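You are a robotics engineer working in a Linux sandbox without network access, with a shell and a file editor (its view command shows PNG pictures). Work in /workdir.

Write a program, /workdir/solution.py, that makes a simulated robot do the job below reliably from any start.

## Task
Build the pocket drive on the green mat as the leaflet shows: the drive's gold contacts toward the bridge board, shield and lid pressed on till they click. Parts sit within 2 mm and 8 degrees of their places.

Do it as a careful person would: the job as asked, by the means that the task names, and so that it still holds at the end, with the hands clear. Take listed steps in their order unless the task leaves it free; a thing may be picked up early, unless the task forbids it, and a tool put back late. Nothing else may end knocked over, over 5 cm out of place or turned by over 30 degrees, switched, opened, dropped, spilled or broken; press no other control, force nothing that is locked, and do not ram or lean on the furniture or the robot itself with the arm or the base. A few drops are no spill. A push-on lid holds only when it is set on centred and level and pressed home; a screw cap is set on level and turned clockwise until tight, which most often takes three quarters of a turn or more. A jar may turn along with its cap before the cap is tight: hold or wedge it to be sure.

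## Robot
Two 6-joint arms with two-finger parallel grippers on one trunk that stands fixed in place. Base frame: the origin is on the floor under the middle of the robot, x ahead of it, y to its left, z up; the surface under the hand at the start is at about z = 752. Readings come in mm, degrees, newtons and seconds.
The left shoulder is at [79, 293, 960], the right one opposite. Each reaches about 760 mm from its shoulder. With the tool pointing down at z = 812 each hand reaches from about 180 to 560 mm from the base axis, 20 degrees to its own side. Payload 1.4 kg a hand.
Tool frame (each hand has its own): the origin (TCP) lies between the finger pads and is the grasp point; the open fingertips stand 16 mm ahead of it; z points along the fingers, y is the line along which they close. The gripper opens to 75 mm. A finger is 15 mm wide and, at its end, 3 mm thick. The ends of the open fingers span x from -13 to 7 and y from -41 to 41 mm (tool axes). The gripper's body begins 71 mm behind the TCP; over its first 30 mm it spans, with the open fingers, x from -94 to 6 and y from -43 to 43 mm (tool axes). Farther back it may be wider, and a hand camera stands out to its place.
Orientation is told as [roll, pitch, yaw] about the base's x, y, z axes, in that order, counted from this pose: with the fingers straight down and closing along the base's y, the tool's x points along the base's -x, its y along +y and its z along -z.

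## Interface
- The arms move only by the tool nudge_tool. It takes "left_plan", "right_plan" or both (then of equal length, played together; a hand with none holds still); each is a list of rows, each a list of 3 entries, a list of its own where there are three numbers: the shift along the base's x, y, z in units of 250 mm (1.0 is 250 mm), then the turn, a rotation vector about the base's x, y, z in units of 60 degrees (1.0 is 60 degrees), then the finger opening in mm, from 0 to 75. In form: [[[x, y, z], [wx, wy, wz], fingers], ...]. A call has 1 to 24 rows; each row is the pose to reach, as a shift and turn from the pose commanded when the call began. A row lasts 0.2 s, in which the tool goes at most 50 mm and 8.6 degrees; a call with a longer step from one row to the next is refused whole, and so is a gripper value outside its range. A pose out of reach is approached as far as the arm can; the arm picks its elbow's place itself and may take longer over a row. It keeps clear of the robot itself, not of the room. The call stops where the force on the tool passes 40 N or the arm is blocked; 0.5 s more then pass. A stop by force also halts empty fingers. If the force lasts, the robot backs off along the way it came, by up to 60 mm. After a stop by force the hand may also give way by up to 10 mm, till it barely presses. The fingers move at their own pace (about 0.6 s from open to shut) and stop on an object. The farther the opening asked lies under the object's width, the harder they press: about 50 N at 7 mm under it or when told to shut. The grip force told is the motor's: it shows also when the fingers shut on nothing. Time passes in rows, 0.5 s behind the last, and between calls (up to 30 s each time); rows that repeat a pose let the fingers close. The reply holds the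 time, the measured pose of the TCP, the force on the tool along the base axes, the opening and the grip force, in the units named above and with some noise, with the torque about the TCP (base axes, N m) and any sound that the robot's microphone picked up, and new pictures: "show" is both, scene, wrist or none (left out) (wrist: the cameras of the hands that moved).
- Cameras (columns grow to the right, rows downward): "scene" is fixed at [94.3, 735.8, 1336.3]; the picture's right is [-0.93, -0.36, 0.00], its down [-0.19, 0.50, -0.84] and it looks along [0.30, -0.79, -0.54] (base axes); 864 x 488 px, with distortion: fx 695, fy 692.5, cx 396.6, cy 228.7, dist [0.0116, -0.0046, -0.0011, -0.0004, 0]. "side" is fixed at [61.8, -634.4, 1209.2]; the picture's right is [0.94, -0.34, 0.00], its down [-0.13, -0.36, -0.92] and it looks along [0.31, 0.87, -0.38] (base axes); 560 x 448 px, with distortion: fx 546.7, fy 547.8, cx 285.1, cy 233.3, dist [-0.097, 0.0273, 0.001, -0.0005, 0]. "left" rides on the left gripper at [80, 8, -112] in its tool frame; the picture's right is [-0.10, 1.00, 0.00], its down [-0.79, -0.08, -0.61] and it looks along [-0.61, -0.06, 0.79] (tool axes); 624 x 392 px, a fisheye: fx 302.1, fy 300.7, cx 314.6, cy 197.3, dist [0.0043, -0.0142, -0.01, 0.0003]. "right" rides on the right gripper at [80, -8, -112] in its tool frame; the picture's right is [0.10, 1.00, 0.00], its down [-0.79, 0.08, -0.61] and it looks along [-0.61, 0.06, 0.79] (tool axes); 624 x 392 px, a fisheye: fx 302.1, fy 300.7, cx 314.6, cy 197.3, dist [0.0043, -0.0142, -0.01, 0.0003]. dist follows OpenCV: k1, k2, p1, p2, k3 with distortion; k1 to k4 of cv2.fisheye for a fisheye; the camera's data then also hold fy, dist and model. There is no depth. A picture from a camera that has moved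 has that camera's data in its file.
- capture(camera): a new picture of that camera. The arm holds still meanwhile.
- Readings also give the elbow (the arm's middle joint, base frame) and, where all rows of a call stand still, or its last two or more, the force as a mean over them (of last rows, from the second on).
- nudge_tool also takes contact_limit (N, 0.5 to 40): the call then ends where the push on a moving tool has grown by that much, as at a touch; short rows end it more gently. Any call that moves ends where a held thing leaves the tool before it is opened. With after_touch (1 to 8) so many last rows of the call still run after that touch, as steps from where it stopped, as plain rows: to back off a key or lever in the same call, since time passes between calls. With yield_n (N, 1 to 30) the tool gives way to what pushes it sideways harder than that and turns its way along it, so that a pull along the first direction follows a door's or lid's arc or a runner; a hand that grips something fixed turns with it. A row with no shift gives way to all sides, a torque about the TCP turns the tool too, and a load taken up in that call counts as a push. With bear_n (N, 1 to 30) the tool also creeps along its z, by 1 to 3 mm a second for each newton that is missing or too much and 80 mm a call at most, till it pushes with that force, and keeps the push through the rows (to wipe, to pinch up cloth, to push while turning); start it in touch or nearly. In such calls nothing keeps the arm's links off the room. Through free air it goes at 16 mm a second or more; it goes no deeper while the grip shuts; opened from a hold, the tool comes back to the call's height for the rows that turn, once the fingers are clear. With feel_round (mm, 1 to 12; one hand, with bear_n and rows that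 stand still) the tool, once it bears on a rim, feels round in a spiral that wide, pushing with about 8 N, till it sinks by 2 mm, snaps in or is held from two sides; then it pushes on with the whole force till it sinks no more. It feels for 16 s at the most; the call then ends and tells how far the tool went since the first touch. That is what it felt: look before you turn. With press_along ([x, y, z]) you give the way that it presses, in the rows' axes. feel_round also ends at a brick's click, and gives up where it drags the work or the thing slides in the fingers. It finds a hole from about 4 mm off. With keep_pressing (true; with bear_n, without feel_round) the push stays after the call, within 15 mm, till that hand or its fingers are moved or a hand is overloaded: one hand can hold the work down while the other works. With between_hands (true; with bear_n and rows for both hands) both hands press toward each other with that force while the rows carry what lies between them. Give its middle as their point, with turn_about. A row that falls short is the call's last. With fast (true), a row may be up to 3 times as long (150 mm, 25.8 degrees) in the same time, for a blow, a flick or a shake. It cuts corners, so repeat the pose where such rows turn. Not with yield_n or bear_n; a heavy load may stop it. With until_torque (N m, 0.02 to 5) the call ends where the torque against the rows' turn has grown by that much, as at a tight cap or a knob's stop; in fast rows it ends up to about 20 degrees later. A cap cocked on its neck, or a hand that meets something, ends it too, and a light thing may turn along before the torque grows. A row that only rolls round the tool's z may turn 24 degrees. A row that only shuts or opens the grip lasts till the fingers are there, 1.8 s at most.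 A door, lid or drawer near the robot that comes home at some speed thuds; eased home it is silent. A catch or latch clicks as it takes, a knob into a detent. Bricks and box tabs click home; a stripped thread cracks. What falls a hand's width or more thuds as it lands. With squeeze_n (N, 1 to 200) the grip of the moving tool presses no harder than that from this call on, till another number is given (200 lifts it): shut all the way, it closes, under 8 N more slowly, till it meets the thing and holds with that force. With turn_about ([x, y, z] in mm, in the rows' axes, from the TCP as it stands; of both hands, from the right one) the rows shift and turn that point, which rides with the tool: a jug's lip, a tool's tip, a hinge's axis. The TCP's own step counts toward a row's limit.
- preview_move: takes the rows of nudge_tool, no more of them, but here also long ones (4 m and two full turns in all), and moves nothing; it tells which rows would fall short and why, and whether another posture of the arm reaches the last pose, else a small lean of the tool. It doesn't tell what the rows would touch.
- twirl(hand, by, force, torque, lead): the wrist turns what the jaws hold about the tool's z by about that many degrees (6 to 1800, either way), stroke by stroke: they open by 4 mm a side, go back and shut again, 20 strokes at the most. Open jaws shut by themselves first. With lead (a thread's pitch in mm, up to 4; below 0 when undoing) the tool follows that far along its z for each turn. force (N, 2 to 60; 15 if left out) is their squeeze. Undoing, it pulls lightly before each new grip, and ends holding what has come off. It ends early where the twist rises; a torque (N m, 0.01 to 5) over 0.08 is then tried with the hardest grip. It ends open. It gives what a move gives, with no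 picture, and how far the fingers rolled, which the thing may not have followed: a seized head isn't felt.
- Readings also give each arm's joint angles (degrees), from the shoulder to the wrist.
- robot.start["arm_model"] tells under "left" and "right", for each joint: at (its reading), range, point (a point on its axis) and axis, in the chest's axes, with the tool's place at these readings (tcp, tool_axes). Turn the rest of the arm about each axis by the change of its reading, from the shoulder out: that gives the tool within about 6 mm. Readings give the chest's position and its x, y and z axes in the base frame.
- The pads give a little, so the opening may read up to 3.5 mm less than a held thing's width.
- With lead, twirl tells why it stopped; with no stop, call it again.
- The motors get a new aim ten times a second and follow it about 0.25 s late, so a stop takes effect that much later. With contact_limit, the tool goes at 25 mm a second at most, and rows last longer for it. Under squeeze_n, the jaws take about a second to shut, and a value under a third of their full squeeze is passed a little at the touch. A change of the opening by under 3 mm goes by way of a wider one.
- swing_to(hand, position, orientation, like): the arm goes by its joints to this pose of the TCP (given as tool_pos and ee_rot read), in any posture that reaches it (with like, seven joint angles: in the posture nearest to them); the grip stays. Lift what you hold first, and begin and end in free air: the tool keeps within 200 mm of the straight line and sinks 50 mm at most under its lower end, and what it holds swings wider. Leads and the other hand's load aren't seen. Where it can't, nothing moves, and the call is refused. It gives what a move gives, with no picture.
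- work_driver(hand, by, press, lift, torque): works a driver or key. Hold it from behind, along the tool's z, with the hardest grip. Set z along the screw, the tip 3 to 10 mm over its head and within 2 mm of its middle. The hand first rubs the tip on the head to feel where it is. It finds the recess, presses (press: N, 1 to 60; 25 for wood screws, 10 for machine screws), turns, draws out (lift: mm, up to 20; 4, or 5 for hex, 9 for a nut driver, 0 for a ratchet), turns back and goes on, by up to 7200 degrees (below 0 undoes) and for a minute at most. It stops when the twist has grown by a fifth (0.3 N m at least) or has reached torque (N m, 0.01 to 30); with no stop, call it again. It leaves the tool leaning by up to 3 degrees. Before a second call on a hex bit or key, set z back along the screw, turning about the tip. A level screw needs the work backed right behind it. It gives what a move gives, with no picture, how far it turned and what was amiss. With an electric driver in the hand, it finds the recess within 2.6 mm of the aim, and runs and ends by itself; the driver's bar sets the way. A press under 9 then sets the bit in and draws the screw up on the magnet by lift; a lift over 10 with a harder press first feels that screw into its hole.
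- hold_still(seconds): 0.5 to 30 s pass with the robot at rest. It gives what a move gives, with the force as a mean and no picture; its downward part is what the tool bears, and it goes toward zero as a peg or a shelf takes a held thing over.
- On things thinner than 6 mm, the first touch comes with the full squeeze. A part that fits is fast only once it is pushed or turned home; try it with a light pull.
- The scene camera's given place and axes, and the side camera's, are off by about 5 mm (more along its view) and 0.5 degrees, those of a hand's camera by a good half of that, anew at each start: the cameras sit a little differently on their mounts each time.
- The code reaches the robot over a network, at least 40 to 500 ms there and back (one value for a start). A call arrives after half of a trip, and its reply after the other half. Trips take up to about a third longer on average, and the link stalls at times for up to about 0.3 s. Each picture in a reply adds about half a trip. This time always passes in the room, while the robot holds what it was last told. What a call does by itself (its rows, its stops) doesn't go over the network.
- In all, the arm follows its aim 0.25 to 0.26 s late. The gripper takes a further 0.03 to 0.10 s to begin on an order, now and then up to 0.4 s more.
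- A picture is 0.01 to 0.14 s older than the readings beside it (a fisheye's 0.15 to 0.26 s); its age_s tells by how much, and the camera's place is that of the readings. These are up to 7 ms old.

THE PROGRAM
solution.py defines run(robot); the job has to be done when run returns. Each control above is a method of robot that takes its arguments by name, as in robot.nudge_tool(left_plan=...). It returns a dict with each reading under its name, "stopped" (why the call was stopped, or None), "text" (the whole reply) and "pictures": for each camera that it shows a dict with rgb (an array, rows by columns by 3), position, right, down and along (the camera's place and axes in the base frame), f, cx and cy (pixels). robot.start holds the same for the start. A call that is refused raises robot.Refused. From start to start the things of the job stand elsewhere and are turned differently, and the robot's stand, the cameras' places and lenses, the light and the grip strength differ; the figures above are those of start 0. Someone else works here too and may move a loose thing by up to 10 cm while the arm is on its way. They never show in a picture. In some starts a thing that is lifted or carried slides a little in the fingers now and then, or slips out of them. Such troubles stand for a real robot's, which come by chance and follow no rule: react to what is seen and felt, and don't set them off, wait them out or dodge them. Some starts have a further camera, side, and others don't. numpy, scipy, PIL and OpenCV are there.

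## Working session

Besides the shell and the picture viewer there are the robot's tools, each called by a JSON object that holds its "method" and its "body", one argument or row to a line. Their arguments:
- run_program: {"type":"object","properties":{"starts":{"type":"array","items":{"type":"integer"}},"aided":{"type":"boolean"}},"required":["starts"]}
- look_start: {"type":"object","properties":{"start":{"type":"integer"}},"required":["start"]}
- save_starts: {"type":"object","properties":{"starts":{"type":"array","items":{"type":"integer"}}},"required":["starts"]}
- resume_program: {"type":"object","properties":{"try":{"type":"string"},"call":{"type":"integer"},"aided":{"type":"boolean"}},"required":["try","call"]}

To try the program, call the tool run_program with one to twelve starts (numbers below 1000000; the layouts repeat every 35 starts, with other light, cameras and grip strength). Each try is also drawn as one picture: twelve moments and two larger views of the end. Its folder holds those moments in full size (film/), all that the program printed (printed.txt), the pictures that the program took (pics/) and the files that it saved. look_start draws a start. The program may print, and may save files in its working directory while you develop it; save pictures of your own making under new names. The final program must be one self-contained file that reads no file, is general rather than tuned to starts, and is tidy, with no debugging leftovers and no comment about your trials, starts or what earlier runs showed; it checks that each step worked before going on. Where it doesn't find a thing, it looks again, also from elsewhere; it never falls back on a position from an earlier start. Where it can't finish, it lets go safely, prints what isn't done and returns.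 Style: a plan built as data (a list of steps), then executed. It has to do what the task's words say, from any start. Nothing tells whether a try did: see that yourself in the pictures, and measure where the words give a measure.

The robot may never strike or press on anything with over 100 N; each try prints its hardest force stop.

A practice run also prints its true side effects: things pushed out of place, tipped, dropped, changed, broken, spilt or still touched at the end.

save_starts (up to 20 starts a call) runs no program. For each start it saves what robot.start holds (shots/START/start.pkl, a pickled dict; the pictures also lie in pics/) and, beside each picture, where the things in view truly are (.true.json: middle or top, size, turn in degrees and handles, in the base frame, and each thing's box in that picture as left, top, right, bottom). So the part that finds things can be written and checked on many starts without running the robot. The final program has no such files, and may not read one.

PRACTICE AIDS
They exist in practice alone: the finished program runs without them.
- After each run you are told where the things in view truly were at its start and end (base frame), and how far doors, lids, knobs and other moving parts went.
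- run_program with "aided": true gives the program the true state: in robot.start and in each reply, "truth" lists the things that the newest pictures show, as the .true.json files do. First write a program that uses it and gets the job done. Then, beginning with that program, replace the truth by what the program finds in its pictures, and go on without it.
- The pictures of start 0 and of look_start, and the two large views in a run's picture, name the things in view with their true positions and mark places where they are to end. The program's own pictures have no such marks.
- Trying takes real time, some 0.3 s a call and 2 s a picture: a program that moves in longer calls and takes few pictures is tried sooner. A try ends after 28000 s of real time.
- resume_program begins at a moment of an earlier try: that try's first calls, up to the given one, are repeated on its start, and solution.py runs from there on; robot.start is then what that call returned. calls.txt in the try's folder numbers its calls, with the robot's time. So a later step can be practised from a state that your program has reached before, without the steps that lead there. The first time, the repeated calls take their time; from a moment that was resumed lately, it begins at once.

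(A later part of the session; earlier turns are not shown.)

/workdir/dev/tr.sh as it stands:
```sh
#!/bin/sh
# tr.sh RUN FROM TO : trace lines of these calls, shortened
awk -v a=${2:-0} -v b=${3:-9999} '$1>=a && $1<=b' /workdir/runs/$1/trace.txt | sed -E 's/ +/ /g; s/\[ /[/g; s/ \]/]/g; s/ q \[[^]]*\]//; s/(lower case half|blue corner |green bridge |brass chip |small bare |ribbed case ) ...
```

```bash
cd /workdir; grep -n "=====" runs/015_start1/trace.txt | tr '\n' ' '; echo; W=150 dev/tr.sh 015_start1 73 80; W=260 dev/tr.sh 015_start1 106 113 | grep -v truth
```

```text
1:0 ===== find the parts 72:17 ===== put the case within reach 96:32 ===== bridge board onto its pins 133:45 ===== shield over the chip 174:61 ===== bumper 1 into its pocket 222:79 ===== bumper 2 into its pocket 272:98 ===== bumper 3 into its pocket 
73 . r 224.60 [414.1 -45.4 761.5 -59.4] miss [-0.6 -0.4 5.1] F [0.9 -1.5 6.1] w 12.10 28.30 PIC 
73 update case [-0.06 -0.21 -0.49 0.3 -0.05 0.16] 2.94 0.30 0.91
73 landed bumper 0 [-0.42 0.31 1.84 -0.19 0.25 -0.22] pressing 3.81
73 truth half 362,-45 y-149 t0 z0 | bumper 430,-102 y-117 t0 z0 | bumper in -46.6,23.4 y90 t2 z4 | bumper 440,-260 y-41 t0 z0 | bumper 506,-9 y-105 t0
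74 . r 227.80 [414.1 -45.1 761.7 -59.3] miss [-0.7 -0. 5.3] F [0.1 -1.8 6.] w 12.10 28.10 PIC 
74 update case [-0.11 -0. -0.18 0.22 -0.06 0.15] 1.39 0.30 0.91
74 landed bumper 1 [-0.72 0.21 1.64 0.12 0.52 -0.25] pressing 3.99
74 truth half 362,-45 y-149 t0 z0 | bumper 430,-102 y-117 t0 z0 | bumper in -46.3,22.0 y91 t3 z4 | bumper 440,-260 y-41 t0 z0 | bumper 506,-9 y-105 t0
75 . r 230.90 [413.7 -44.3 761.4 -58.9] miss [-1.3 0.8 5.1] F [1.5 -1.3 7.4] w 12.10 28.90 PIC 
75 update case [-0.26 -0.39 0.06 0.05 -0.03 0.12] 0.67 0.30 0.91
75 landed bumper 2 [-1.04 -0.1 1.15 -0.08 0.39 0.05] pressing 3.76
75 truth half 362,-45 y-149 t0 z0 | bumper 430,-102 y-117 t0 z0 | bumper in -46.3,22.0 y91 t5 z4 | bumper 440,-260 y-41 t0 z0 | bumper 506,-9 y-105 t0
76 . r 232.80 [413.9 -44.5 760.5 -58.9] miss [-1.2 0.8 6.9] F [-0.1 -0.6 7.7] w 12.10 28.50 PIC 
76 update case [-0.03 -0.15 -0.31 0.2 -0.12 0.19] 1.75 0.30 0.91
76 deeper [-0.83 -0.04 0.52 -0.04 0.53 -0.12] pressing 5.52
76 truth half 362,-45 y-149 t0 z0 | bumper 430,-102 y-117 t0 z0 | bumper in -46.8,21.1 y91 t7 z3 | bumper 440,-260 y-41 t0 z0 | bumper 506,-9 y-105 t0
77 . r 234.70 [414. -44.4 757.6 -58.9] miss [-1.3 0.8 3.7] F [0. -1.2 4.9] w 19.10 0.00 
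78 . r 235.80 [414.3 -45.2 770.4 -59.] miss [-1.1 -0. -1.8] F [-1.9 -1. -0.8] w 19.10 0.00 
79 . r 237.60 [415.3 -45.4 775.7 -59.] miss [0. -0.3 -0.5] F [1. 0.3 -0.5] w 74.80 0.10 PIC 
79 update case [-0.49 0.02 1.39 0.21 -0.07 -0.06] 6.92 0.32 0.99
79 fitted bumper [-0.14 0.03 0. 0.15 0.09 0.85] 0.47 1.00
79 truth half 362,-44 y-149 t0 z0 | bumper 430,-102 y-117 t0 z0 | bumper in -46.3,22.0 y91 t12 z2 | bumper 440,-260 y-41 t0 z0 | bumper 506,-9 y-105 t
79 result bumper [-0.14 0.03 0. 0.15 0.09 0.85]
79 ===== bumper 2 into its pocket
79 move right bumper [0. 3. 6.4 0. 0. 90.] [352.88 -78.35 754.35 -0. -0. -148.54] 0.64 True
80 . r 242.40 [431.5 -105.1 781. -27.1] miss [0.2 -0.9 1.9] F [0.3 0.4 1.] w 74.80 0.00 PIC 
80 update bumper [-0.69 1.68 -0.28 0.64 0.91 0.91] 2.36 0.48 1.00
80 pick bumper [428.17 -102.92 751.99 -0. -0. -116.67] moved 0.29 0.25 doubt 0.57
80 truth bumper 430,-102 y-117 t0 z0 | bumper in -46.3,22.0 y91 t12 z2 | bumper 440,-260 y-41 t0 z0 | bumper 506,-9 y-105 t0 z0
106 . l 308.90 [505.5 -11. 757. 75.8] miss [-16.8 7.9 -4.] F [5. -3.2 -0.4] w 24.50 0.00 
107 . l 311.20 [506.1 -13. 760.3 75.4] miss [-16.3 5.8 -0.9] F [2.7 -0.9 -0.2] w 24.50 0.10 
108 . l 313.40 [507. -11.7 760.9 75.5] miss [-15.3 6.5 0.2] F [-3.6 2.5 1.] w 24.50 0.20 
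109 . l 315.10 [508.4 -12.2 761.2 75.6] miss [-13.9 5.9 0.5] F [4. -3.3 3.2] w 12.00 28.70 
109 gripped [-0.27 -1.4 2.55 -0.35 0.07 -0.13] 12.00
110 . l 316.30 [509.6 -13.5 774.4 75.6] miss [-12.7 4.6 -0.2] F [-4.1 2.8 0.3] w 12.00 28.70 PIC 
110 held bumper [-0.31 0.01 -0. -0. 0. 0.24] 0.37 0.57
111 . l 321.60 [374.7 -33.7 785.6 -58.4] miss [-13.3 7.1 -2.2] F [0.5 0.4 -1.3] w 12.00 28.00 
112 . l 323.00 [370.7 -35.7 778.6 -58.9] miss [-13.6 8.4 -1.2] F [1.4 -0.7 -0.9] w 12.00 29.00 PIC 
112 held bumper [4.98 0.66 -0. -0. -0. 0.45] 0.52 0.67
112 update case [-0.28 0.24 1.23 0.2 -0.07 -0.13] 2.29 0.36 0.92
113 . l 325.90 [371.8 -37.4 767. -59.3] miss [-14.6 11.7 6.3] F [-1.1 1.1 8.8] w 12.00 29.10 PIC 
113 update case [0.34 -0.51 -1.71 -0.06 -0.3 -0.07] 6.02 0.36 0.91
113 touch [2.32 -3.25 5.56 -3.21 1.64 -0.17] pressing 7.76
113 held bumper [-2.92 0.21 0. -0. -0. 0.15] 0.67 0.61
113 TROUBLE the bumper does not sit in the fingers as it should
113 TROUBLE held
```

```bash
cd /workdir && ls && wc -l src/*.py && cat build.sh && cat src/a_geom.py src/a_trace.py
```

```text
build.sh
dev
pics
runs
shots
solution.py
src
start0
view
   68 src/a_geom.py
   79 src/a_trace.py
  315 src/b_vision.py
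  195 src/c_parts.py
  246 src/d_arm.py
  350 src/e_world.py
  221 src/f_plan.py
  377 src/g_job.py
 1851 total
#!/bin/sh
cd /workdir && cat src/[a-z]_*.py > solution.py && python -c "import ast;ast.parse(open('solution.py').read())" && wc -l solution.py
"""Builds the pocket drive: bridge board, shield, four bumpers, drive and lid go onto the lower case half."""
import copy
import functools
import itertools
import math
import re
from dataclasses import dataclass

import cv2
import numpy as np
from scipy.spatial.transform import Rotation

cv2.setNumThreads(1)

# ---------------------------------------------------------------- poses (4 x 4, mm and degrees)

inv = np.linalg.inv
norm = np.linalg.norm


def rot(vector):
    return Rotation.from_rotvec(np.radians(vector)).as_matrix()


def pose(shift=(0, 0, 0), turn=(0, 0, 0)):
    T = np.eye(4)
    T[:3, :3] = turn if np.ndim(turn) == 2 else rot(turn)
    T[:3, 3] = shift
    return T


def flat(x, y, z, yaw=0.0):
    return pose((x, y, z), (0, 0, yaw))


def from_six(six):
    return pose(six[:3], six[3:])


def to_six(T):
    return np.r_[T[:3, 3], Rotation.from_matrix(T[:3, :3]).as_rotvec(degrees=True)]


def carry(T, points):
    return np.asarray(points, float) @ T[:3, :3].T + T[:3, 3]


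def moved(T, shift):
    return pose(T[:3, 3] + shift, T[:3, :3])


def yaw_of(T):
    return math.degrees(math.atan2(T[1, 0] - T[0, 1], T[0, 0] + T[1, 1]))


def tilt_of(T):
    return math.degrees(math.acos(min(1.0, max(-1.0, T[2, 2]))))


def wrap(angle, period=360.0):
    return (angle + period / 2) % period - period / 2


def spread(*sigmas):
    """Information matrix of independent errors with these standard deviations."""
    return np.diag(1.0 / np.square(np.array(sigmas, float)))




TRACE = {"clock": 0.0, "calls": 0, "fits": 0, "truth": []}


def trace(*items):
    def short(item):
        if isinstance(item, np.ndarray):
            return np.array2string(item, precision=2, suppress_small=True, max_line_width=200)
        if isinstance(item, (list, tuple)):
            return "(" + " ".join(map(short, item)) + ")"
        return f"{item:.2f}" if isinstance(item, (float, np.floating)) else str(item)
    with open("trace.txt", "a") as f:
        f.write(f"{TRACE['calls']} " + " ".join(map(short, items)) + "\n")


def trace_call(arm, aim, reply):
    TRACE["calls"] += 1
    if reply.get("truth"):
        TRACE["truth"] = reply["truth"]
    odd = [line for line in reply["text"].split("\n") if not line.startswith(("left", "right", "clock", "chest")) or "reach" in line]
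    trace("  .", arm.name[0], reply["clock"], np.r_[arm.hand[:3, 3], yaw_of(arm.hand)].round(1),
          "miss", (arm.read[:3, 3] - aim[:3, 3]).round(1), "F", arm.force, "w", arm.width, reply[arm.name + "_grip_force"],
          "q", np.delete(reply[arm.name + "_joint angles"], 2).round().astype(int), "PIC" * bool(reply["pictures"]), reply["stopped"] or "", *odd)
    import pickle
    with open("calls.pkl", "ab") as f:
        pickle.dump(dict(call=TRACE["calls"], arm=arm.name, aim=aim, read=arm.read, hand=arm.hand, errors=arm.errors,
                         reply={k: v for k, v in reply.items() if k not in ("pictures", "text")}), f)


def trace_truth(*words):
    case = next((t for t in TRACE["truth"] if t["name"] == "lower case half"), None)
    out = []
    for t in TRACE["truth"]:
        if any(w in t["name"] for w in words) and abs(t["centre"][1]) < 330 and t["name"].split()[0] not in ("parts", "donor", "board", "burnt"):
            text = f"{t['centre'][0]:.0f},{t['centre'][1]:.0f} y{t['yaw']:.0f}"
            if case and t is not case and math.dist(t["centre"][:2], case["centre"][:2]) < 62:
                xy = carry(inv(flat(*case["centre"], case["yaw"])), t["centre"])
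                text = f"in {xy[0]:.1f},{xy[1]:.1f} y{wrap(t['yaw'] - case['yaw']):.0f}"
            out.append(f"{t['name'].split()[-1]} {text} t{t['tilt']} z{t['foot_top_z'][0] - 752:.0f}")
    if out:
        trace("    truth", " | ".join(out))


def trace_fit(sight, shape, fit, guess, tag):
    import pickle
    TRACE["fits"] += 1
    if fit is not None and not tag.startswith(("measure", "hunt")):
        trace(tag, to_six(inv(guess) @ fit.T), fit.misfit, fit.seen)
    with open("fits.pkl", "ab") as f:
        pickle.dump(dict(call=TRACE["calls"], tag=tag, arm=sight.arm.name, blocks=[tuple(vars(b).values()) for b in shape.blocks], guess=guess,
                         T=None if fit is None else fit.T, misfit=fit and fit.misfit, tips=sight.arm.tips, width=sight.arm.width,
                         gain=sight.gain, camera=sight.camera, in_hand=sight.arm.held and sight.arm.held.in_hand,
                         held=sight.arm.held and sight.arm.held.kind.name), f)


def trace_save(builder, tag):
    import pickle

    class Saver(pickle.Pickler):
        def persistent_id(self, obj):
            if obj is builder.robot:
                return "robot"
            if isinstance(obj, Kind):
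                return obj.name
            if obj is builder.planner:
                return "planner"
            if isinstance(obj, type) and obj.__name__ in globals() and globals()[obj.__name__] is obj and obj.__module__ == Kind.__module__:
                return "class " + obj.__name__
    replies = [arm.reply for arm in builder.world.arms]
    for arm in builder.world.arms:
        arm.reply = {k: v for k, v in arm.reply.items() if k != "pictures"}
    try:
        with open(f"state_{TRACE['calls']}.pkl", "wb") as f:
            Saver(f, 2).dump(builder)
    except Exception as error:
        trace("not saved", repr(error)[:200])
    for arm, reply in zip(builder.world.arms, replies):
        arm.reply = reply
```

```bash
cd /workdir && cat src/b_vision.py src/c_parts.py
```

```text
# ---------------------------------------------------------------- pictures and model fitting

SIDE_SHADE = 0.42


class View:
    """One picture with its lens and the camera pose that came with it."""

    def __init__(self, picture):
        self.rgb = np.ascontiguousarray(picture["rgb"][..., :3])
        self.height, self.width = self.rgb.shape[:2]
        self.focal = np.array([picture["f"], picture.get("fy", picture["f"])], float)
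        self.centre = np.array([picture["cx"], picture["cy"]], float)
        self.dist = np.array(picture.get("dist", np.zeros(5)), float)
        self.fisheye = picture.get("model") == "fisheye"
        axes = np.column_stack([picture[k] for k in ("right", "down", "along")])
        self.hidden, self.smaller = None, {}
        self.told = pose(picture["position"], Rotation.from_matrix(axes).as_matrix())

    def shrunk(self, factor):
        if factor == 1:
            return self
        if factor not in self.smaller:
            small = self.smaller[factor] = copy.copy(self)
            small.width, small.height = self.width // factor, self.height // factor
            small.rgb = cv2.resize(self.rgb[:small.height * factor, :small.width * factor],
                                   (small.width, small.height), interpolation=cv2.INTER_AREA)
            small.focal, small.centre = self.focal / factor, (self.centre + 0.5) / factor - 0.5
            if self.hidden is not None:
                small.hidden = cv2.resize(self.hidden.astype(np.float32), (small.width, small.height),
                                          interpolation=cv2.INTER_AREA) > 0.2
        return self.smaller[factor]

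    def masked(self, hidden):
        """The same picture with these pixels left out of all fits."""
        other = copy.copy(self)
        other.hidden = hidden if self.hidden is None else hidden | self.hidden
        other.smaller = {}
        return other

    def _bend(self, angle):
        k, a2 = self.dist, angle * angle
        return 1 + a2 * (k[0] + a2 * (k[1] + a2 * (k[2] + a2 * k[3])))

    def _warp(self, xy):
        k1, k2, p1, p2, k3 = self.dist
        x, y = xy[..., 0], xy[..., 1]
        r2 = x * x + y * y
        gain = 1 + r2 * (k1 + r2 * (k2 + r2 * k3))
        return np.stack([x * gain + 2 * p1 * x * y + p2 * (r2 + 2 * x * x),
                         y * gain + 2 * p2 * x * y + p1 * (r2 + 2 * y * y)], -1)

    def project(self, points):
        """Pixels of points given in the camera's frame."""
        xy, z = points[..., :2], points[..., 2]
        if self.fisheye:
            r = np.hypot(xy[..., 0], xy[..., 1]) + 1e-6
            angle = np.minimum(np.arctan2(r, z), 1.4)
            xy = xy * (angle * self._bend(angle) / r)[..., None]
        else:
            xy = self._warp(np.clip(xy / np.maximum(z, 1.0)[..., None], -1.2, 1.2))
        return xy * self.focal + self.centre

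    def rays(self, pixels):
        bent = (np.asarray(pixels, float) - self.centre) / self.focal
        if self.fisheye:
            r = np.hypot(bent[..., 0], bent[..., 1]) + 1e-9
            angle = r
            for _ in range(4):
                angle = r / self._bend(angle)
            return np.concatenate([bent * (np.sin(angle) / r)[..., None], np.cos(angle)[..., None]], -1)
        xy = bent
        for _ in range(5):
            xy = xy + bent - self._warp(xy)
        return np.concatenate([xy, np.ones_like(xy[..., :1])], -1)

    def inside(self, pixels, border=2):
        u, v = pixels[..., 0], pixels[..., 1]
        ok = (u >= border) & (v >= border) & (u < self.width - border) & (v < self.height - border)
        if self.fisheye:
            ok &= np.hypot(u - self.centre[0], v - self.centre[1]) < 0.48 * self.width
        return ok

    def on_plane(self, camera, pixels, height):
        """Where the rays of these pixels meet a level plane."""
        rays = self.rays(pixels) @ camera[:3, :3].T
        return camera[:3, 3] + rays * ((height - camera[2, 3]) / np.minimum(rays[..., 2:], -1e-3))


def rect(x0, x1, y0, y1, radius=0.0):
    x0, x1, y0, y1 = min(x0, x1), max(x0, x1), min(y0, y1), max(y0, y1)
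    corners = [(x1 - radius, y1 - radius), (x0 + radius, y1 - radius),
               (x0 + radius, y0 + radius), (x1 - radius, y0 + radius)]
    steps = (0, 30, 60, 90) if radius else (0,)
    return np.array([(x + radius * math.cos(math.radians(90 * i + a)), y + radius * math.sin(math.radians(90 * i + a)))
                     for i, (x, y) in enumerate(corners) for a in steps])


def disc(x, y, radius):
    angles = np.radians(np.arange(15, 360, 30))
    return np.column_stack([x + radius * np.cos(angles), y + radius * np.sin(angles)])


@dataclass
class Block:
    """An upright prism; `top` tapers it, `hole` makes it a ring. The name's first word is its material."""
    name: str
    outline: np.ndarray
    z0: float
    z1: float
    top: np.ndarray = None
    hole: np.ndarray = None

    def at(self, T):
        """The same block after a level move."""
        outline, top, hole = (None if ring is None else ring @ T[:2, :2].T + T[:2, 3]
                              for ring in (self.outline, self.top, self.hole))
        return Block(self.name, outline, self.z0 + T[2, 3], self.z1 + T[2, 3], top, hole)


class Shape:
    """Blocks cut into level slices, so that drawing from the bottom up hides what has to be hidden."""

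    def __init__(self, blocks):
        self.blocks = blocks
        self.names = ["ground"]
        faces = []
        levels = sorted({round(z, 3) for b in blocks for z in (b.z0, b.z1)})
        for block in blocks:
            top = block.outline if block.top is None else block.top
            rings = [(block.outline, top)] + ([] if block.hole is None else [(block.hole[::-1],) * 2])
            cuts = [z for z in levels if block.z0 - 1e-3 <= z <= block.z1 + 1e-3]
            for low, high in zip(cuts, cuts[1:]):
                for foot, head in rings:
                    under, over = (self._ring(foot + (head - foot) * (z - block.z0) / (block.z1 - block.z0), z)
                                   for z in (low, high))
                    for i in range(len(foot)):
                        quad = np.array([under[i - 1], under[i], over[i], over[i - 1]])
                        normal = np.cross(quad[1] - quad[0], quad[3] - quad[0])
                        side = round(math.atan2(normal[1], normal[0]) / (math.pi / 2)) % 4
                        faces.append(([quad], normal / norm(normal), high, f"{block.name.split()[0]} side {side}"))
            faces.append(([self._ring(head, block.z1) for _, head in rings], np.array([0, 0, 1.0]),
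                          block.z1 + 0.002, f"{block.name} top"))
        self.names += sorted({f[3] for f in faces})
        self.label = np.array([self.names.index(f[3]) for f in faces] + [0])
        stuffs = sorted({name.split()[0] for name in self.names})
        self.shading = np.array([[(SIDE_SHADE if "side" in name else 1.0) * (name.split()[0] == stuff)
                                  for stuff in stuffs] for name in self.names], np.float32)
        self.normal = np.array([f[1] for f in faces])
        self.middle = np.array([f[0][0].mean(0) for f in faces])
        self.rank = np.array([f[2] for f in faces])
        self.span = np.array([(f[0][0][:, 2].min(), f[0][0][:, 2].max()) for f in faces])
        points, self.loops, count = [], [], 0
        for face in faces:
            self.loops.append([])
            for loop in face[0]:
                points.append(self._dense(loop))
                self.loops[-1].append(slice(count, count + len(points[-1])))
                count += len(points[-1])
        self.points = np.vstack(points)

    @staticmethod
    def _ring(outline, z):
        return np.column_stack([outline, np.full(len(outline), z)])

    @staticmethod
    def _dense(loop):
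        return np.vstack([np.linspace(a, b, int(norm(b - a) / 9) + 1, endpoint=False)
                          for a, b in zip(loop, np.roll(loop, -1, 0))])

    def draw(self, view, T, box, zoom):
        """Numbers of the faces in drawing order for each sample of the box, and that order."""
        eye = inv(T)[:3, 3] - self.middle
        front = np.flatnonzero((eye * self.normal).sum(1) > 0)
        order = front[np.lexsort((-norm(eye[front], axis=1), self.rank[front]))]
        pixels = (view.project(carry(T, self.points)) - box[:2] + 0.5) * zoom - 0.5
        fixed = np.round(pixels * 16).astype(np.int32)
        canvas = np.zeros((box[3] * zoom, box[2] * zoom), np.uint16)
        for number, face in enumerate(order, 1):
            cv2.fillPoly(canvas, [fixed[s] for s in self.loops[face]], number, cv2.LINE_8, 4)
        return canvas, np.r_[-1, order]

    def cover(self, view, T, grow=0):
        canvas, _ = self.draw(view, T, np.array([0, 0, view.width, view.height]), 1)
        return cv2.dilate((canvas > 0).astype(np.uint8), np.ones((2 * grow + 1,) * 2, np.uint8)) > 0


@dataclass
class Fit:
    T: np.ndarray
    info: np.ndarray
    misfit: float = 1.0
    seen: float = 0.0
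    colours: dict = None
    explained: float = 0.0


def compare(view, shape, T, blur, merge, tile, sharp):
    """Draws the shape with the face colours that suit the picture best, and gives the misfit and its slope."""
    pixels = view.project(carry(T, shape.points))
    share = view.inside(pixels).mean()
    pad = 3 + 2 * blur
    low = np.maximum(pixels.min(0) - pad, 0).astype(int)
    size = (np.minimum(pixels.max(0) + pad, (view.width, view.height)) - low).astype(int) + 1
    if share < 0.15 or size.min() < 6:
        return None
    tiles = np.maximum(np.round(size / tile), 1).astype(int)
    edge = -(-size // tiles)
    w, h = edge * tiles
    box = np.r_[low, w, h]
    zoom = 4 if w * h > 6000 or merge else 6
    canvas, order = shape.draw(view, T, box, zoom)
    used, compact = np.unique(shape.label[order], return_inverse=True)
    cells = (np.arange(h * zoom)[:, None] // zoom * w + np.arange(w * zoom) // zoom) * len(used)
    cover = np.bincount((cells + compact[canvas]).ravel(), minlength=w * h * len(used))
    cover = cover.reshape(h, w, -1).astype(np.float32) / zoom ** 2
    if len(used) < 2:
        return None
    shading = shape.shading[used]
    shading = shading[:, shading.any(0)]
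    if merge:
        cover, shading = cover @ shading, np.eye(shading.shape[1], dtype=np.float32)
    cover = cv2.GaussianBlur(cover, (0, 0), math.hypot(blur, sharp))

    u, v = np.meshgrid(np.arange(w) + low[0], np.arange(h) + low[1])
    valid = view.inside(np.dstack([u, v]))
    u, v = np.minimum(u, view.width - 1), np.minimum(v, view.height - 1)
    if view.hidden is not None:
        valid &= ~view.hidden[v, u]
    mass = cv2.GaussianBlur(valid.astype(np.float32), (0, 0), blur)
    image = cv2.GaussianBlur(view.rgb[v, u] * valid[..., None].astype(np.float32), (0, 0), blur)
    image /= np.maximum(mass, 1e-3)[..., None]
    du, dv = (cv2.Sobel(cover, -1, i, 1 - i, ksize=1, scale=0.5) for i in (1, 0))
    near = np.einsum("ijk,ijk->ij", du, du) + np.einsum("ijk,ijk->ij", dv, dv) > (0.012 / (blur + 1)) ** 2
    weight = near * valid * np.clip(2 * mass - 1, 0, 1)
    if weight.sum() < 40:
        return None

    # Each pixel moves with the point of the uppermost face around it.
    uppermost = cv2.dilate(canvas[zoom // 2::zoom, zoom // 2::zoom], np.ones((5, 5), np.uint8))
    face = order[uppermost][near]
    eye = inv(T)
    rays = view.rays(np.column_stack([u[near], v[near]])) @ eye[:3, :3].T
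    slant = np.minimum((rays * shape.normal[face]).sum(1), -1e-4)
    z = eye[2, 3] + rays[:, 2] * ((shape.middle[face] - eye[:3, 3]) * shape.normal[face]).sum(1) / slant
    z = np.where(face < 0, shape.span.mean(), np.clip(z, *shape.span[face].T))
    points = eye[:3, 3] + rays * ((z - eye[2, 3]) / np.minimum(rays[:, 2], -1e-3))[:, None]
    seen_at = carry(T, points)
    origin = view.project(seen_at)
    shifts = np.stack([view.project(seen_at + 0.01 * T[:3, k]) - origin for k in range(3)], 1) * 100
    flow = np.zeros((h, w, 2, 6), np.float32)
    flow[near] = np.concatenate([shifts.transpose(0, 2, 1),
                                 np.radians(np.cross(points[:, None], shifts.transpose(0, 2, 1)))], -1)

    def split(a):
        a = a.reshape(tiles[1], edge[1], tiles[0], edge[0], -1).transpose(0, 2, 1, 3, 4)
        return a.reshape(tiles.prod(), edge.prod(), -1)

    busy = split(weight).sum((1, 2)) > 3
    A, du, dv, image, flow, base = (split(a)[busy].astype(np.float32) for a in (cover, du, dv, image, flow, weight))
    weight = base
    ridge, slack = (np.eye(n, dtype=np.float32) for n in shading.shape)
    for _ in range(2):
        Aw = (A * weight).transpose(0, 2, 1)
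        gram, pull = Aw @ A, Aw @ image
        mean = (image * weight).sum((0, 1)) / weight.sum()
        shaded = shading @ np.linalg.solve(shading.T @ gram.sum(0) @ shading + 0.1 * slack,
                                           shading.T @ pull.sum(0) + 0.1 * mean)
        overall = np.linalg.solve(gram.sum(0) + ridge, pull.sum(0) + shaded)
        colours = np.linalg.solve(gram + 3 * ridge, pull + 3 * overall)
        rest = image - A @ colours
        scatter = (rest * weight).reshape(-1, 3).T @ rest.reshape(-1, 3) / weight.sum()
        white = np.linalg.cholesky(inv(scatter + np.eye(3) * (1 + 0.03 * np.trace(scatter)))).astype(np.float32)
        weight = base / (1 + np.square(rest @ white).sum(-1, keepdims=True) / 8)
    colours, odd = colours @ white, rest @ white
    slope = -((du @ colours)[..., None] * flow[:, :, None, :6] + (dv @ colours)[..., None] * flow[:, :, None, 6:])
    slope = slope.reshape(len(A), -1, 18)
    slope -= A @ np.linalg.solve(gram + 3 * ridge, Aw @ slope)
    slope = slope.reshape(-1, 6)
    scaled = slope * np.repeat(weight.ravel(), 3)[:, None] / (12 * (blur ** 2 + sharp ** 2))
    plain = image - (image * base).sum(1, keepdims=True) / base.sum(1, keepdims=True)
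    fit = Fit(T, (scaled.T @ slope).astype(float),
              misfit=float(np.sqrt((rest ** 2 * base).sum() / (plain ** 2 * base).sum())),
              seen=float(share * base.sum() / near.sum()),
              colours={} if merge else {shape.names[k]: (c, float(n)) for k, c, n in zip(used, overall, (A * base).sum((0, 1)))},
              explained=float(((plain ** 2 - rest ** 2) * base).sum()))
    return fit, (scaled.T @ odd.ravel()).astype(float)


def refine(view, shape, guess, prior, reach=2, tile=24, start=None, fine=True, steps=8):
    """Pose of the shape in the camera's frame.

    `prior` tells how firmly the guess holds, in the shape's axes; `reach` is how many pixels it may be off.
    """
    T, fit = guess if start is None else start, None
    stages = [(k, 1.0, True) for k in (8, 4, 2, 1) if 2 * k <= reach] + [(1, 0.6, False)] * fine
    for factor, blur, merge in stages:
        small = view.shrunk(factor)
        for _ in range(steps):
            result = compare(small, shape, T, blur, merge, 2 * tile if merge else tile, 0.4 + 0.5 / factor)
            if result is None:
                if factor == 1:
                    return None
                break
            fit, pull = result
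            step = np.linalg.solve(fit.info + prior, pull - prior @ to_six(inv(guess) @ T))
            change = np.abs(small.project(carry(T @ from_six(step), shape.points[::7]))
                            - small.project(carry(T, shape.points[::7]))).max()
            T = T @ from_six(step * min(1.0, 2.5 / max(change, 1e-6)))
            if change < (0.3 if merge else 0.1):
                break
    fit.T = T
    return fit




# ---------------------------------------------------------------- the parts (origin: middle of the foot, +x: board end)

TABLE = 752.0
ON_REST = TABLE + 14.0
FLOOR = 2.3
POCKETS = [flat(24.0, 23.0, FLOOR, 0), flat(-46.0, 23.0, FLOOR, 90),
           flat(-46.0, -23.0, FLOOR, 180), flat(24.0, -23.0, FLOOR, 270)]


def decal(name, outline, height):
    return Block(name, outline, height + 0.01, height + 0.01)


def case_blocks():
    outline = rect(-55, 55, -32, 32, 3.2)
    blocks = [Block("grey floor", outline, 0, FLOOR),
              Block("grey rim", outline, FLOOR, 5.9, hole=rect(-53.2, 53.2, -30.2, 30.2, 1.4))]
    for s in (1, -1):
        fences = [rect(x0, x1, s * 15.0, s * 15.8) for x0, x1 in ((-53.2, -38.0), (16.0, 32.0))]
        fences += [rect(x, x + 0.8, s * 15.8, s * 30.2) for x in (-38.8, 16.0, 31.2)]
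        blocks += [Block("grey fence", fence, FLOOR, 4.2) for fence in fences]
        blocks += [Block("grey boss", disc(42.35, s * 19.5, 2.7), FLOOR, 4.2),
                   Block("grey pin", disc(42.35, s * 19.5, 1.25), 4.2, 8.3),
                   Block("grey post", disc(50.7, s * 27.7, 2.15), FLOOR, 11.5, top=disc(50.7, s * 27.7, 1.5))]
    return blocks


def finger_blocks(opening, body=False):
    """Both fingers in the hand's frame: origin between their ends, z up along them, x away from the camera."""
    levels = [(1.3, -5.3, 4.8, 0, 2.3), (2.3, -5.9, 6.7, 0, 2.7), (26.5, -4.8, 26.9, 0.6, 7.5), (59.3, -5.1, 49, 2.1, 20.7)]
    levels += [(88, -6, 70, 0, 36)] * body
    blocks = []
    for s in (1, -1):
        cuts = [np.array([(back, inner / 2 + min(outer, 3)), (front, outer), (front, inner), (back, inner / 2)])
                for _, front, back, inner, outer in levels]
        cuts = [((cut + (0, opening / 2)) * (1, s))[::s] for cut in cuts]
        blocks += [Block("finger", cuts[i], levels[i][0], levels[i + 1][0], top=cuts[i + 1])
                   for i in range(len(cuts) - 1)]
    return blocks + [Block("finger body", rect(-8, 110, -75, 75), 85, 88)] * body


@dataclass(eq=False)
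class Kind:
    """A sort of part.

    `half` is half its length and width, and its height. `marks` are the (colour, weight, x0, x1, y0, y1) that give it
    away from above, at height `face`. `grips` are hand poses in its frame, with the width between the fingers.
    """
    name: str
    shape: Shape
    half: tuple
    face: float
    marks: list
    grips: list
    period: float = 360.0

    @property
    def big(self):
        return self.half[0] > 30

    @property
    def radius(self):
        return math.hypot(*self.half[:2])


def border(colour, weight, x, y, gap=3, width=4):
    """Marks on a frame round a part."""
    return [(colour, weight / 4, *box) for s in (1, -1) for box in (
        (-x, x, s * (y + gap), s * (y + gap + width)), (s * (x + gap), s * (x + gap + width), -y, y))]


def across(height, width):
    return [(flat(0, 0, height, yaw), width) for yaw in (0, 180)]


CASE = Kind("case", Shape(case_blocks()), (55, 32, 12), 5,
            [("pale", 1.0, -52, 52, -29, 29), *border("pale", -1.0, 55, 32), ("blue", -1.0, -52, 52, -29, 29)],
            across(1.5, 64) + [(flat(x, 0, 2.9, yaw), 1.8) for x in (54.1, -54.1) for yaw in (90, 270)])
BOARD = Kind("bridge board", Shape([
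    Block("green plate", rect(-9, 9, -23, 23), 0, 2.0),
    decal("hole left", disc(0, 19.5, 1.95), 2.0), decal("hole right", disc(0, -19.5, 1.95), 2.0),
    Block("steel socket", rect(-2.45, 10.25, -13.9, -1.75), 2.0, 8.9),
    Block("black chip", rect(-5.8, 5.5, 2.7, 13.6), 2.0, 4.0),
    Block("cream strip", rect(-9.15, -7.05, -13.1, 12.95), 2.0, 3.4)]), (10, 23, 8.9), 4,
    [("green", 0.2, -8, 8, 16, 22), ("green", 0.2, -8, 8, -22, -17), ("pale", 0.4, 0, 8, -12, -4),
     ("dark", 0.2, -3, 3, 5, 11), ("pale", 0.2, -9, -7, -12, 12), *border("pale", -2.0, 10, 23, 5)],
    [(flat(3.9, -7.8, 4.4 if yaw % 180 else 5.0, yaw), 12.7 if yaw % 180 else 12.15) for yaw in (0, 90, 180, 270)])
SHIELD = Kind("chip shield", Shape([Block("brass can", rect(-7.1, 7.1, -7.1, 7.1, 1.4), 0, 6.4)]), (7.1, 7.1, 6.4), 5,
              [("warm", 1.0, -5, 5, -5, 5), *border("warm", -3.0, 7, 7, 6)],
              [(flat(0, 0, 2.8, yaw), 14.2) for yaw in (0, 90, 180, 270)], period=90.0)
BUMPER = Kind("bumper", Shape([
    Block("rubber floor", rect(-6.5, 6.5, -6.5, 6.5), 0, 2.8),
    Block("rubber wall", np.array([(6.5, 6.5), (-6.5, 6.5), (-6.5, 4.45), (4.45, 4.45), (4.45, -6.5), (6.5, -6.5)]),
          2.8, 11.8)]), (6.5, 6.5, 11.8), 5,
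    [("blue", 1.0, -4, 4, -4, 4), *border("blue", -3.0, 7, 7, 9)],
    [(flat(0 if yaw % 180 else 3.0, 3.0 if yaw % 180 else 0, 6.4, yaw), 13.0) for yaw in (0, 90, 180, 270)])
DRIVE = Kind("drive", Shape([
    Block("steel body", rect(-39, 39, -26.85, 26.85, 1.6), 0, 7.9),
    decal("paper label", rect(-35.4, 17.9, -24, 24), 7.9), decal("blue band", rect(17.9, 27.1, -24, 24), 7.9),
    decal("gold contacts", rect(33.8, 38.9, -18.75, 18.75), 7.9)]), (39, 27, 7.9), 7.9,
    [("pale", 0.5, -33, 15, -22, 22), ("blue", 0.5, 20, 25, -22, 22), ("warm", 0.25, 35, 38, -17, 17),
     ("blue", -1.0, -33, 15, -22, 22), *border("pale", -0.3, 39, 27)],
    across(2.8, 53.7))
LID = Kind("lid", Shape([
    Block("dark shell", rect(-55, 55, -31.8, 31.8, 2.8), 0, 11.8, top=rect(-54.7, 54.7, -31.5, 31.5, 2.8)),
    decal("orange stripe", rect(41.75, 50.85, -28, 28), 11.8)]), (55, 32, 11.8), 11.8,
    [("dark", 0.5, -52, 38, -29, 29), ("warm", 0.6, 44, 49, -26, 26), ("warm", -1.0, -52, 38, -29, 29),
     *border("dark", -0.2, 55, 32, 8)],
    across(4.0, 63.6))

INSIDE = Shape([decal("floor", rect(-50, 50, -27, 27), FLOOR)])

# Where each sort of part may sit in the case, and how far above its seat it first meets what guides it.
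SEATS = {BOARD: [flat(42.35, 0, 4.2)], SHIELD: [flat(42.2, 8.15, 6.2, yaw) for yaw in (0, 90, 180, 270)],
         BUMPER: POCKETS, DRIVE: [flat(-11.0, 0, 5.1)], LID: [flat(0, 0, 5.9)]}
ENTRY = {BOARD: 4.4, SHIELD: 2.0, BUMPER: 1.9, DRIVE: 9.0, LID: 8.0}
COUNTS = {CASE: 1, LID: 1, DRIVE: 1, BOARD: 1, SHIELD: 1, BUMPER: 4}
# The black board on which the bridge board, shield and drive come: its place in the bridge board's frame, its half size.
TRAY = (flat(0, 20, TABLE - ON_REST), (52, 95, 4))

ON_TRAY = {DRIVE: flat(0, 70, 0), BOARD: flat(0, 0, 0), SHIELD: flat(0, -50, 0)}

TINTS = {"rubber": "blue", "blue": "blue", "brass": "warm", "orange": "warm", "green": "green"}


def colour_maps(rgb, gain):
    """How far each pixel belongs to each colour, from 0 to 1. `gain` brings the mat to its usual colour."""
    r, g, b = np.moveaxis(rgb.astype(np.float32) * gain, -1, 0)
    burnt = np.clip((rgb.min(-1) - 190.0) / 40, 0, 1)

    def ramp(value, low, high):
        return np.clip((value - low) / (high - low), 0, 1)

    maps = {"green": ramp((g - np.maximum(r, b)) / (g + 8), 0.08, 0.18) * (1 - burnt),
            "blue": ramp((b - g) / (b + 8), 0.10, 0.20) * ramp((b - r) / (b + 8), 0.25, 0.4),
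            "warm": ramp((r - b) / (r + 15), 0.28, 0.45) * ramp(r / (g + 1), 0.9, 1.0)}
    neutral = np.clip(1 - sum(maps.values()), 0, 1)
    light = ramp((r + g + b) / 3, 75, 110)
    return {**maps, "pale": neutral * light, "dark": neutral * (1 - light)}


def mat_gain(rgb):
    """Channel gains that undo a camera's exposure and colour cast, judged by the mat; None if little of it shows."""
    pixels = rgb[::4, ::4].reshape(-1, 3).astype(np.float32)
    r, g, b = pixels.T
    mat = pixels[(g > 1.22 * r) & (g > 1.08 * b) & (g > 35)]
    return np.array([70, 122, 88], np.float32) / np.median(mat, 0) if len(mat) > 0.04 * len(pixels) else None


class Plot:
    """A grid over the table."""

    def __init__(self, x0, x1, y0, y1, step):
        self.step, self.corner = step, np.array([x0, y0], float)
        self.xy = np.dstack(np.meshgrid(np.arange(x0, x1, step), np.arange(y0, y1, step), indexing="ij")).astype(float)

    def paint(self, view, camera, height, gain, slant=65):
        """Colour maps of a picture laid onto the grid at that height, and which cells the picture shows."""
        points = np.dstack([self.xy, np.full(self.xy.shape[:2], height)])
        local = carry(inv(camera), points)
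        pixels = view.project(local).astype(np.float32)
        shown = view.inside(pixels, 4) & (local[..., 2] > 0)
        shown &= camera[2, 3] - height > math.cos(math.radians(slant)) * norm(local, axis=-1)
        if view.hidden is not None:
            shown &= cv2.remap(view.hidden.astype(np.uint8), pixels, None, cv2.INTER_NEAREST) == 0
        maps = colour_maps(cv2.remap(view.rgb, pixels, None, cv2.INTER_LINEAR), gain)
        return {name: (values * shown).astype(np.float32) for name, values in maps.items()}, shown

    def search(self, maps, kind, count):
        """The likeliest (score, x, y, yaw) of a kind of part."""
        margin = int(80 / self.step)
        padded = {name: np.pad(cv2.blur(values, (2, 2)) if kind.big else values, margin) for name, values in maps.items()}
        rows, columns = self.xy.shape[:2]
        best, best_yaw = np.full((rows, columns), -9.0, np.float32), np.zeros((rows, columns))
        spots = []
        for colour, weight, x0, x1, y0, y1 in kind.marks:
            pitch = 13 if kind.big else 4
            xs, ys = (np.linspace(a, b, int(abs(b - a) / pitch + 1.6)) if abs(b - a) > 0.4 * pitch else [(a + b) / 2]
                      for a, b in ((x0, x1), (y0, y1)))
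            spots += [(colour, weight / (len(xs) * len(ys)), x, y) for x in xs for y in ys]
        for yaw in np.arange(0, {CASE: 180, BUMPER: 1, SHIELD: 1}.get(kind, 360), 7.5 if kind.big else 15):
            score = np.zeros((rows, columns), np.float32)
            cells = np.round(carry(flat(0, 0, 0, yaw), [(x, y, 0) for _, _, x, y in spots]) / self.step).astype(int)
            for (colour, weight, _, _), (i, j, _) in zip(spots, cells + margin):
                score += np.float32(weight) * padded[colour][i:i + rows, j:j + columns]
            best_yaw[score > best] = yaw
            best = np.maximum(best, score)
        found, best = [], cv2.GaussianBlur(best, (0, 0), 0.6 if kind.big else 1.0)
        for _ in range(count):
            cell = np.unravel_index(best.argmax(), best.shape)
            found.append((float(best[cell]), *self.xy[cell], best_yaw[cell]))
            best[norm(self.xy - self.xy[cell], axis=-1) < max(14, 0.6 * kind.radius)] = -9
        return found
```

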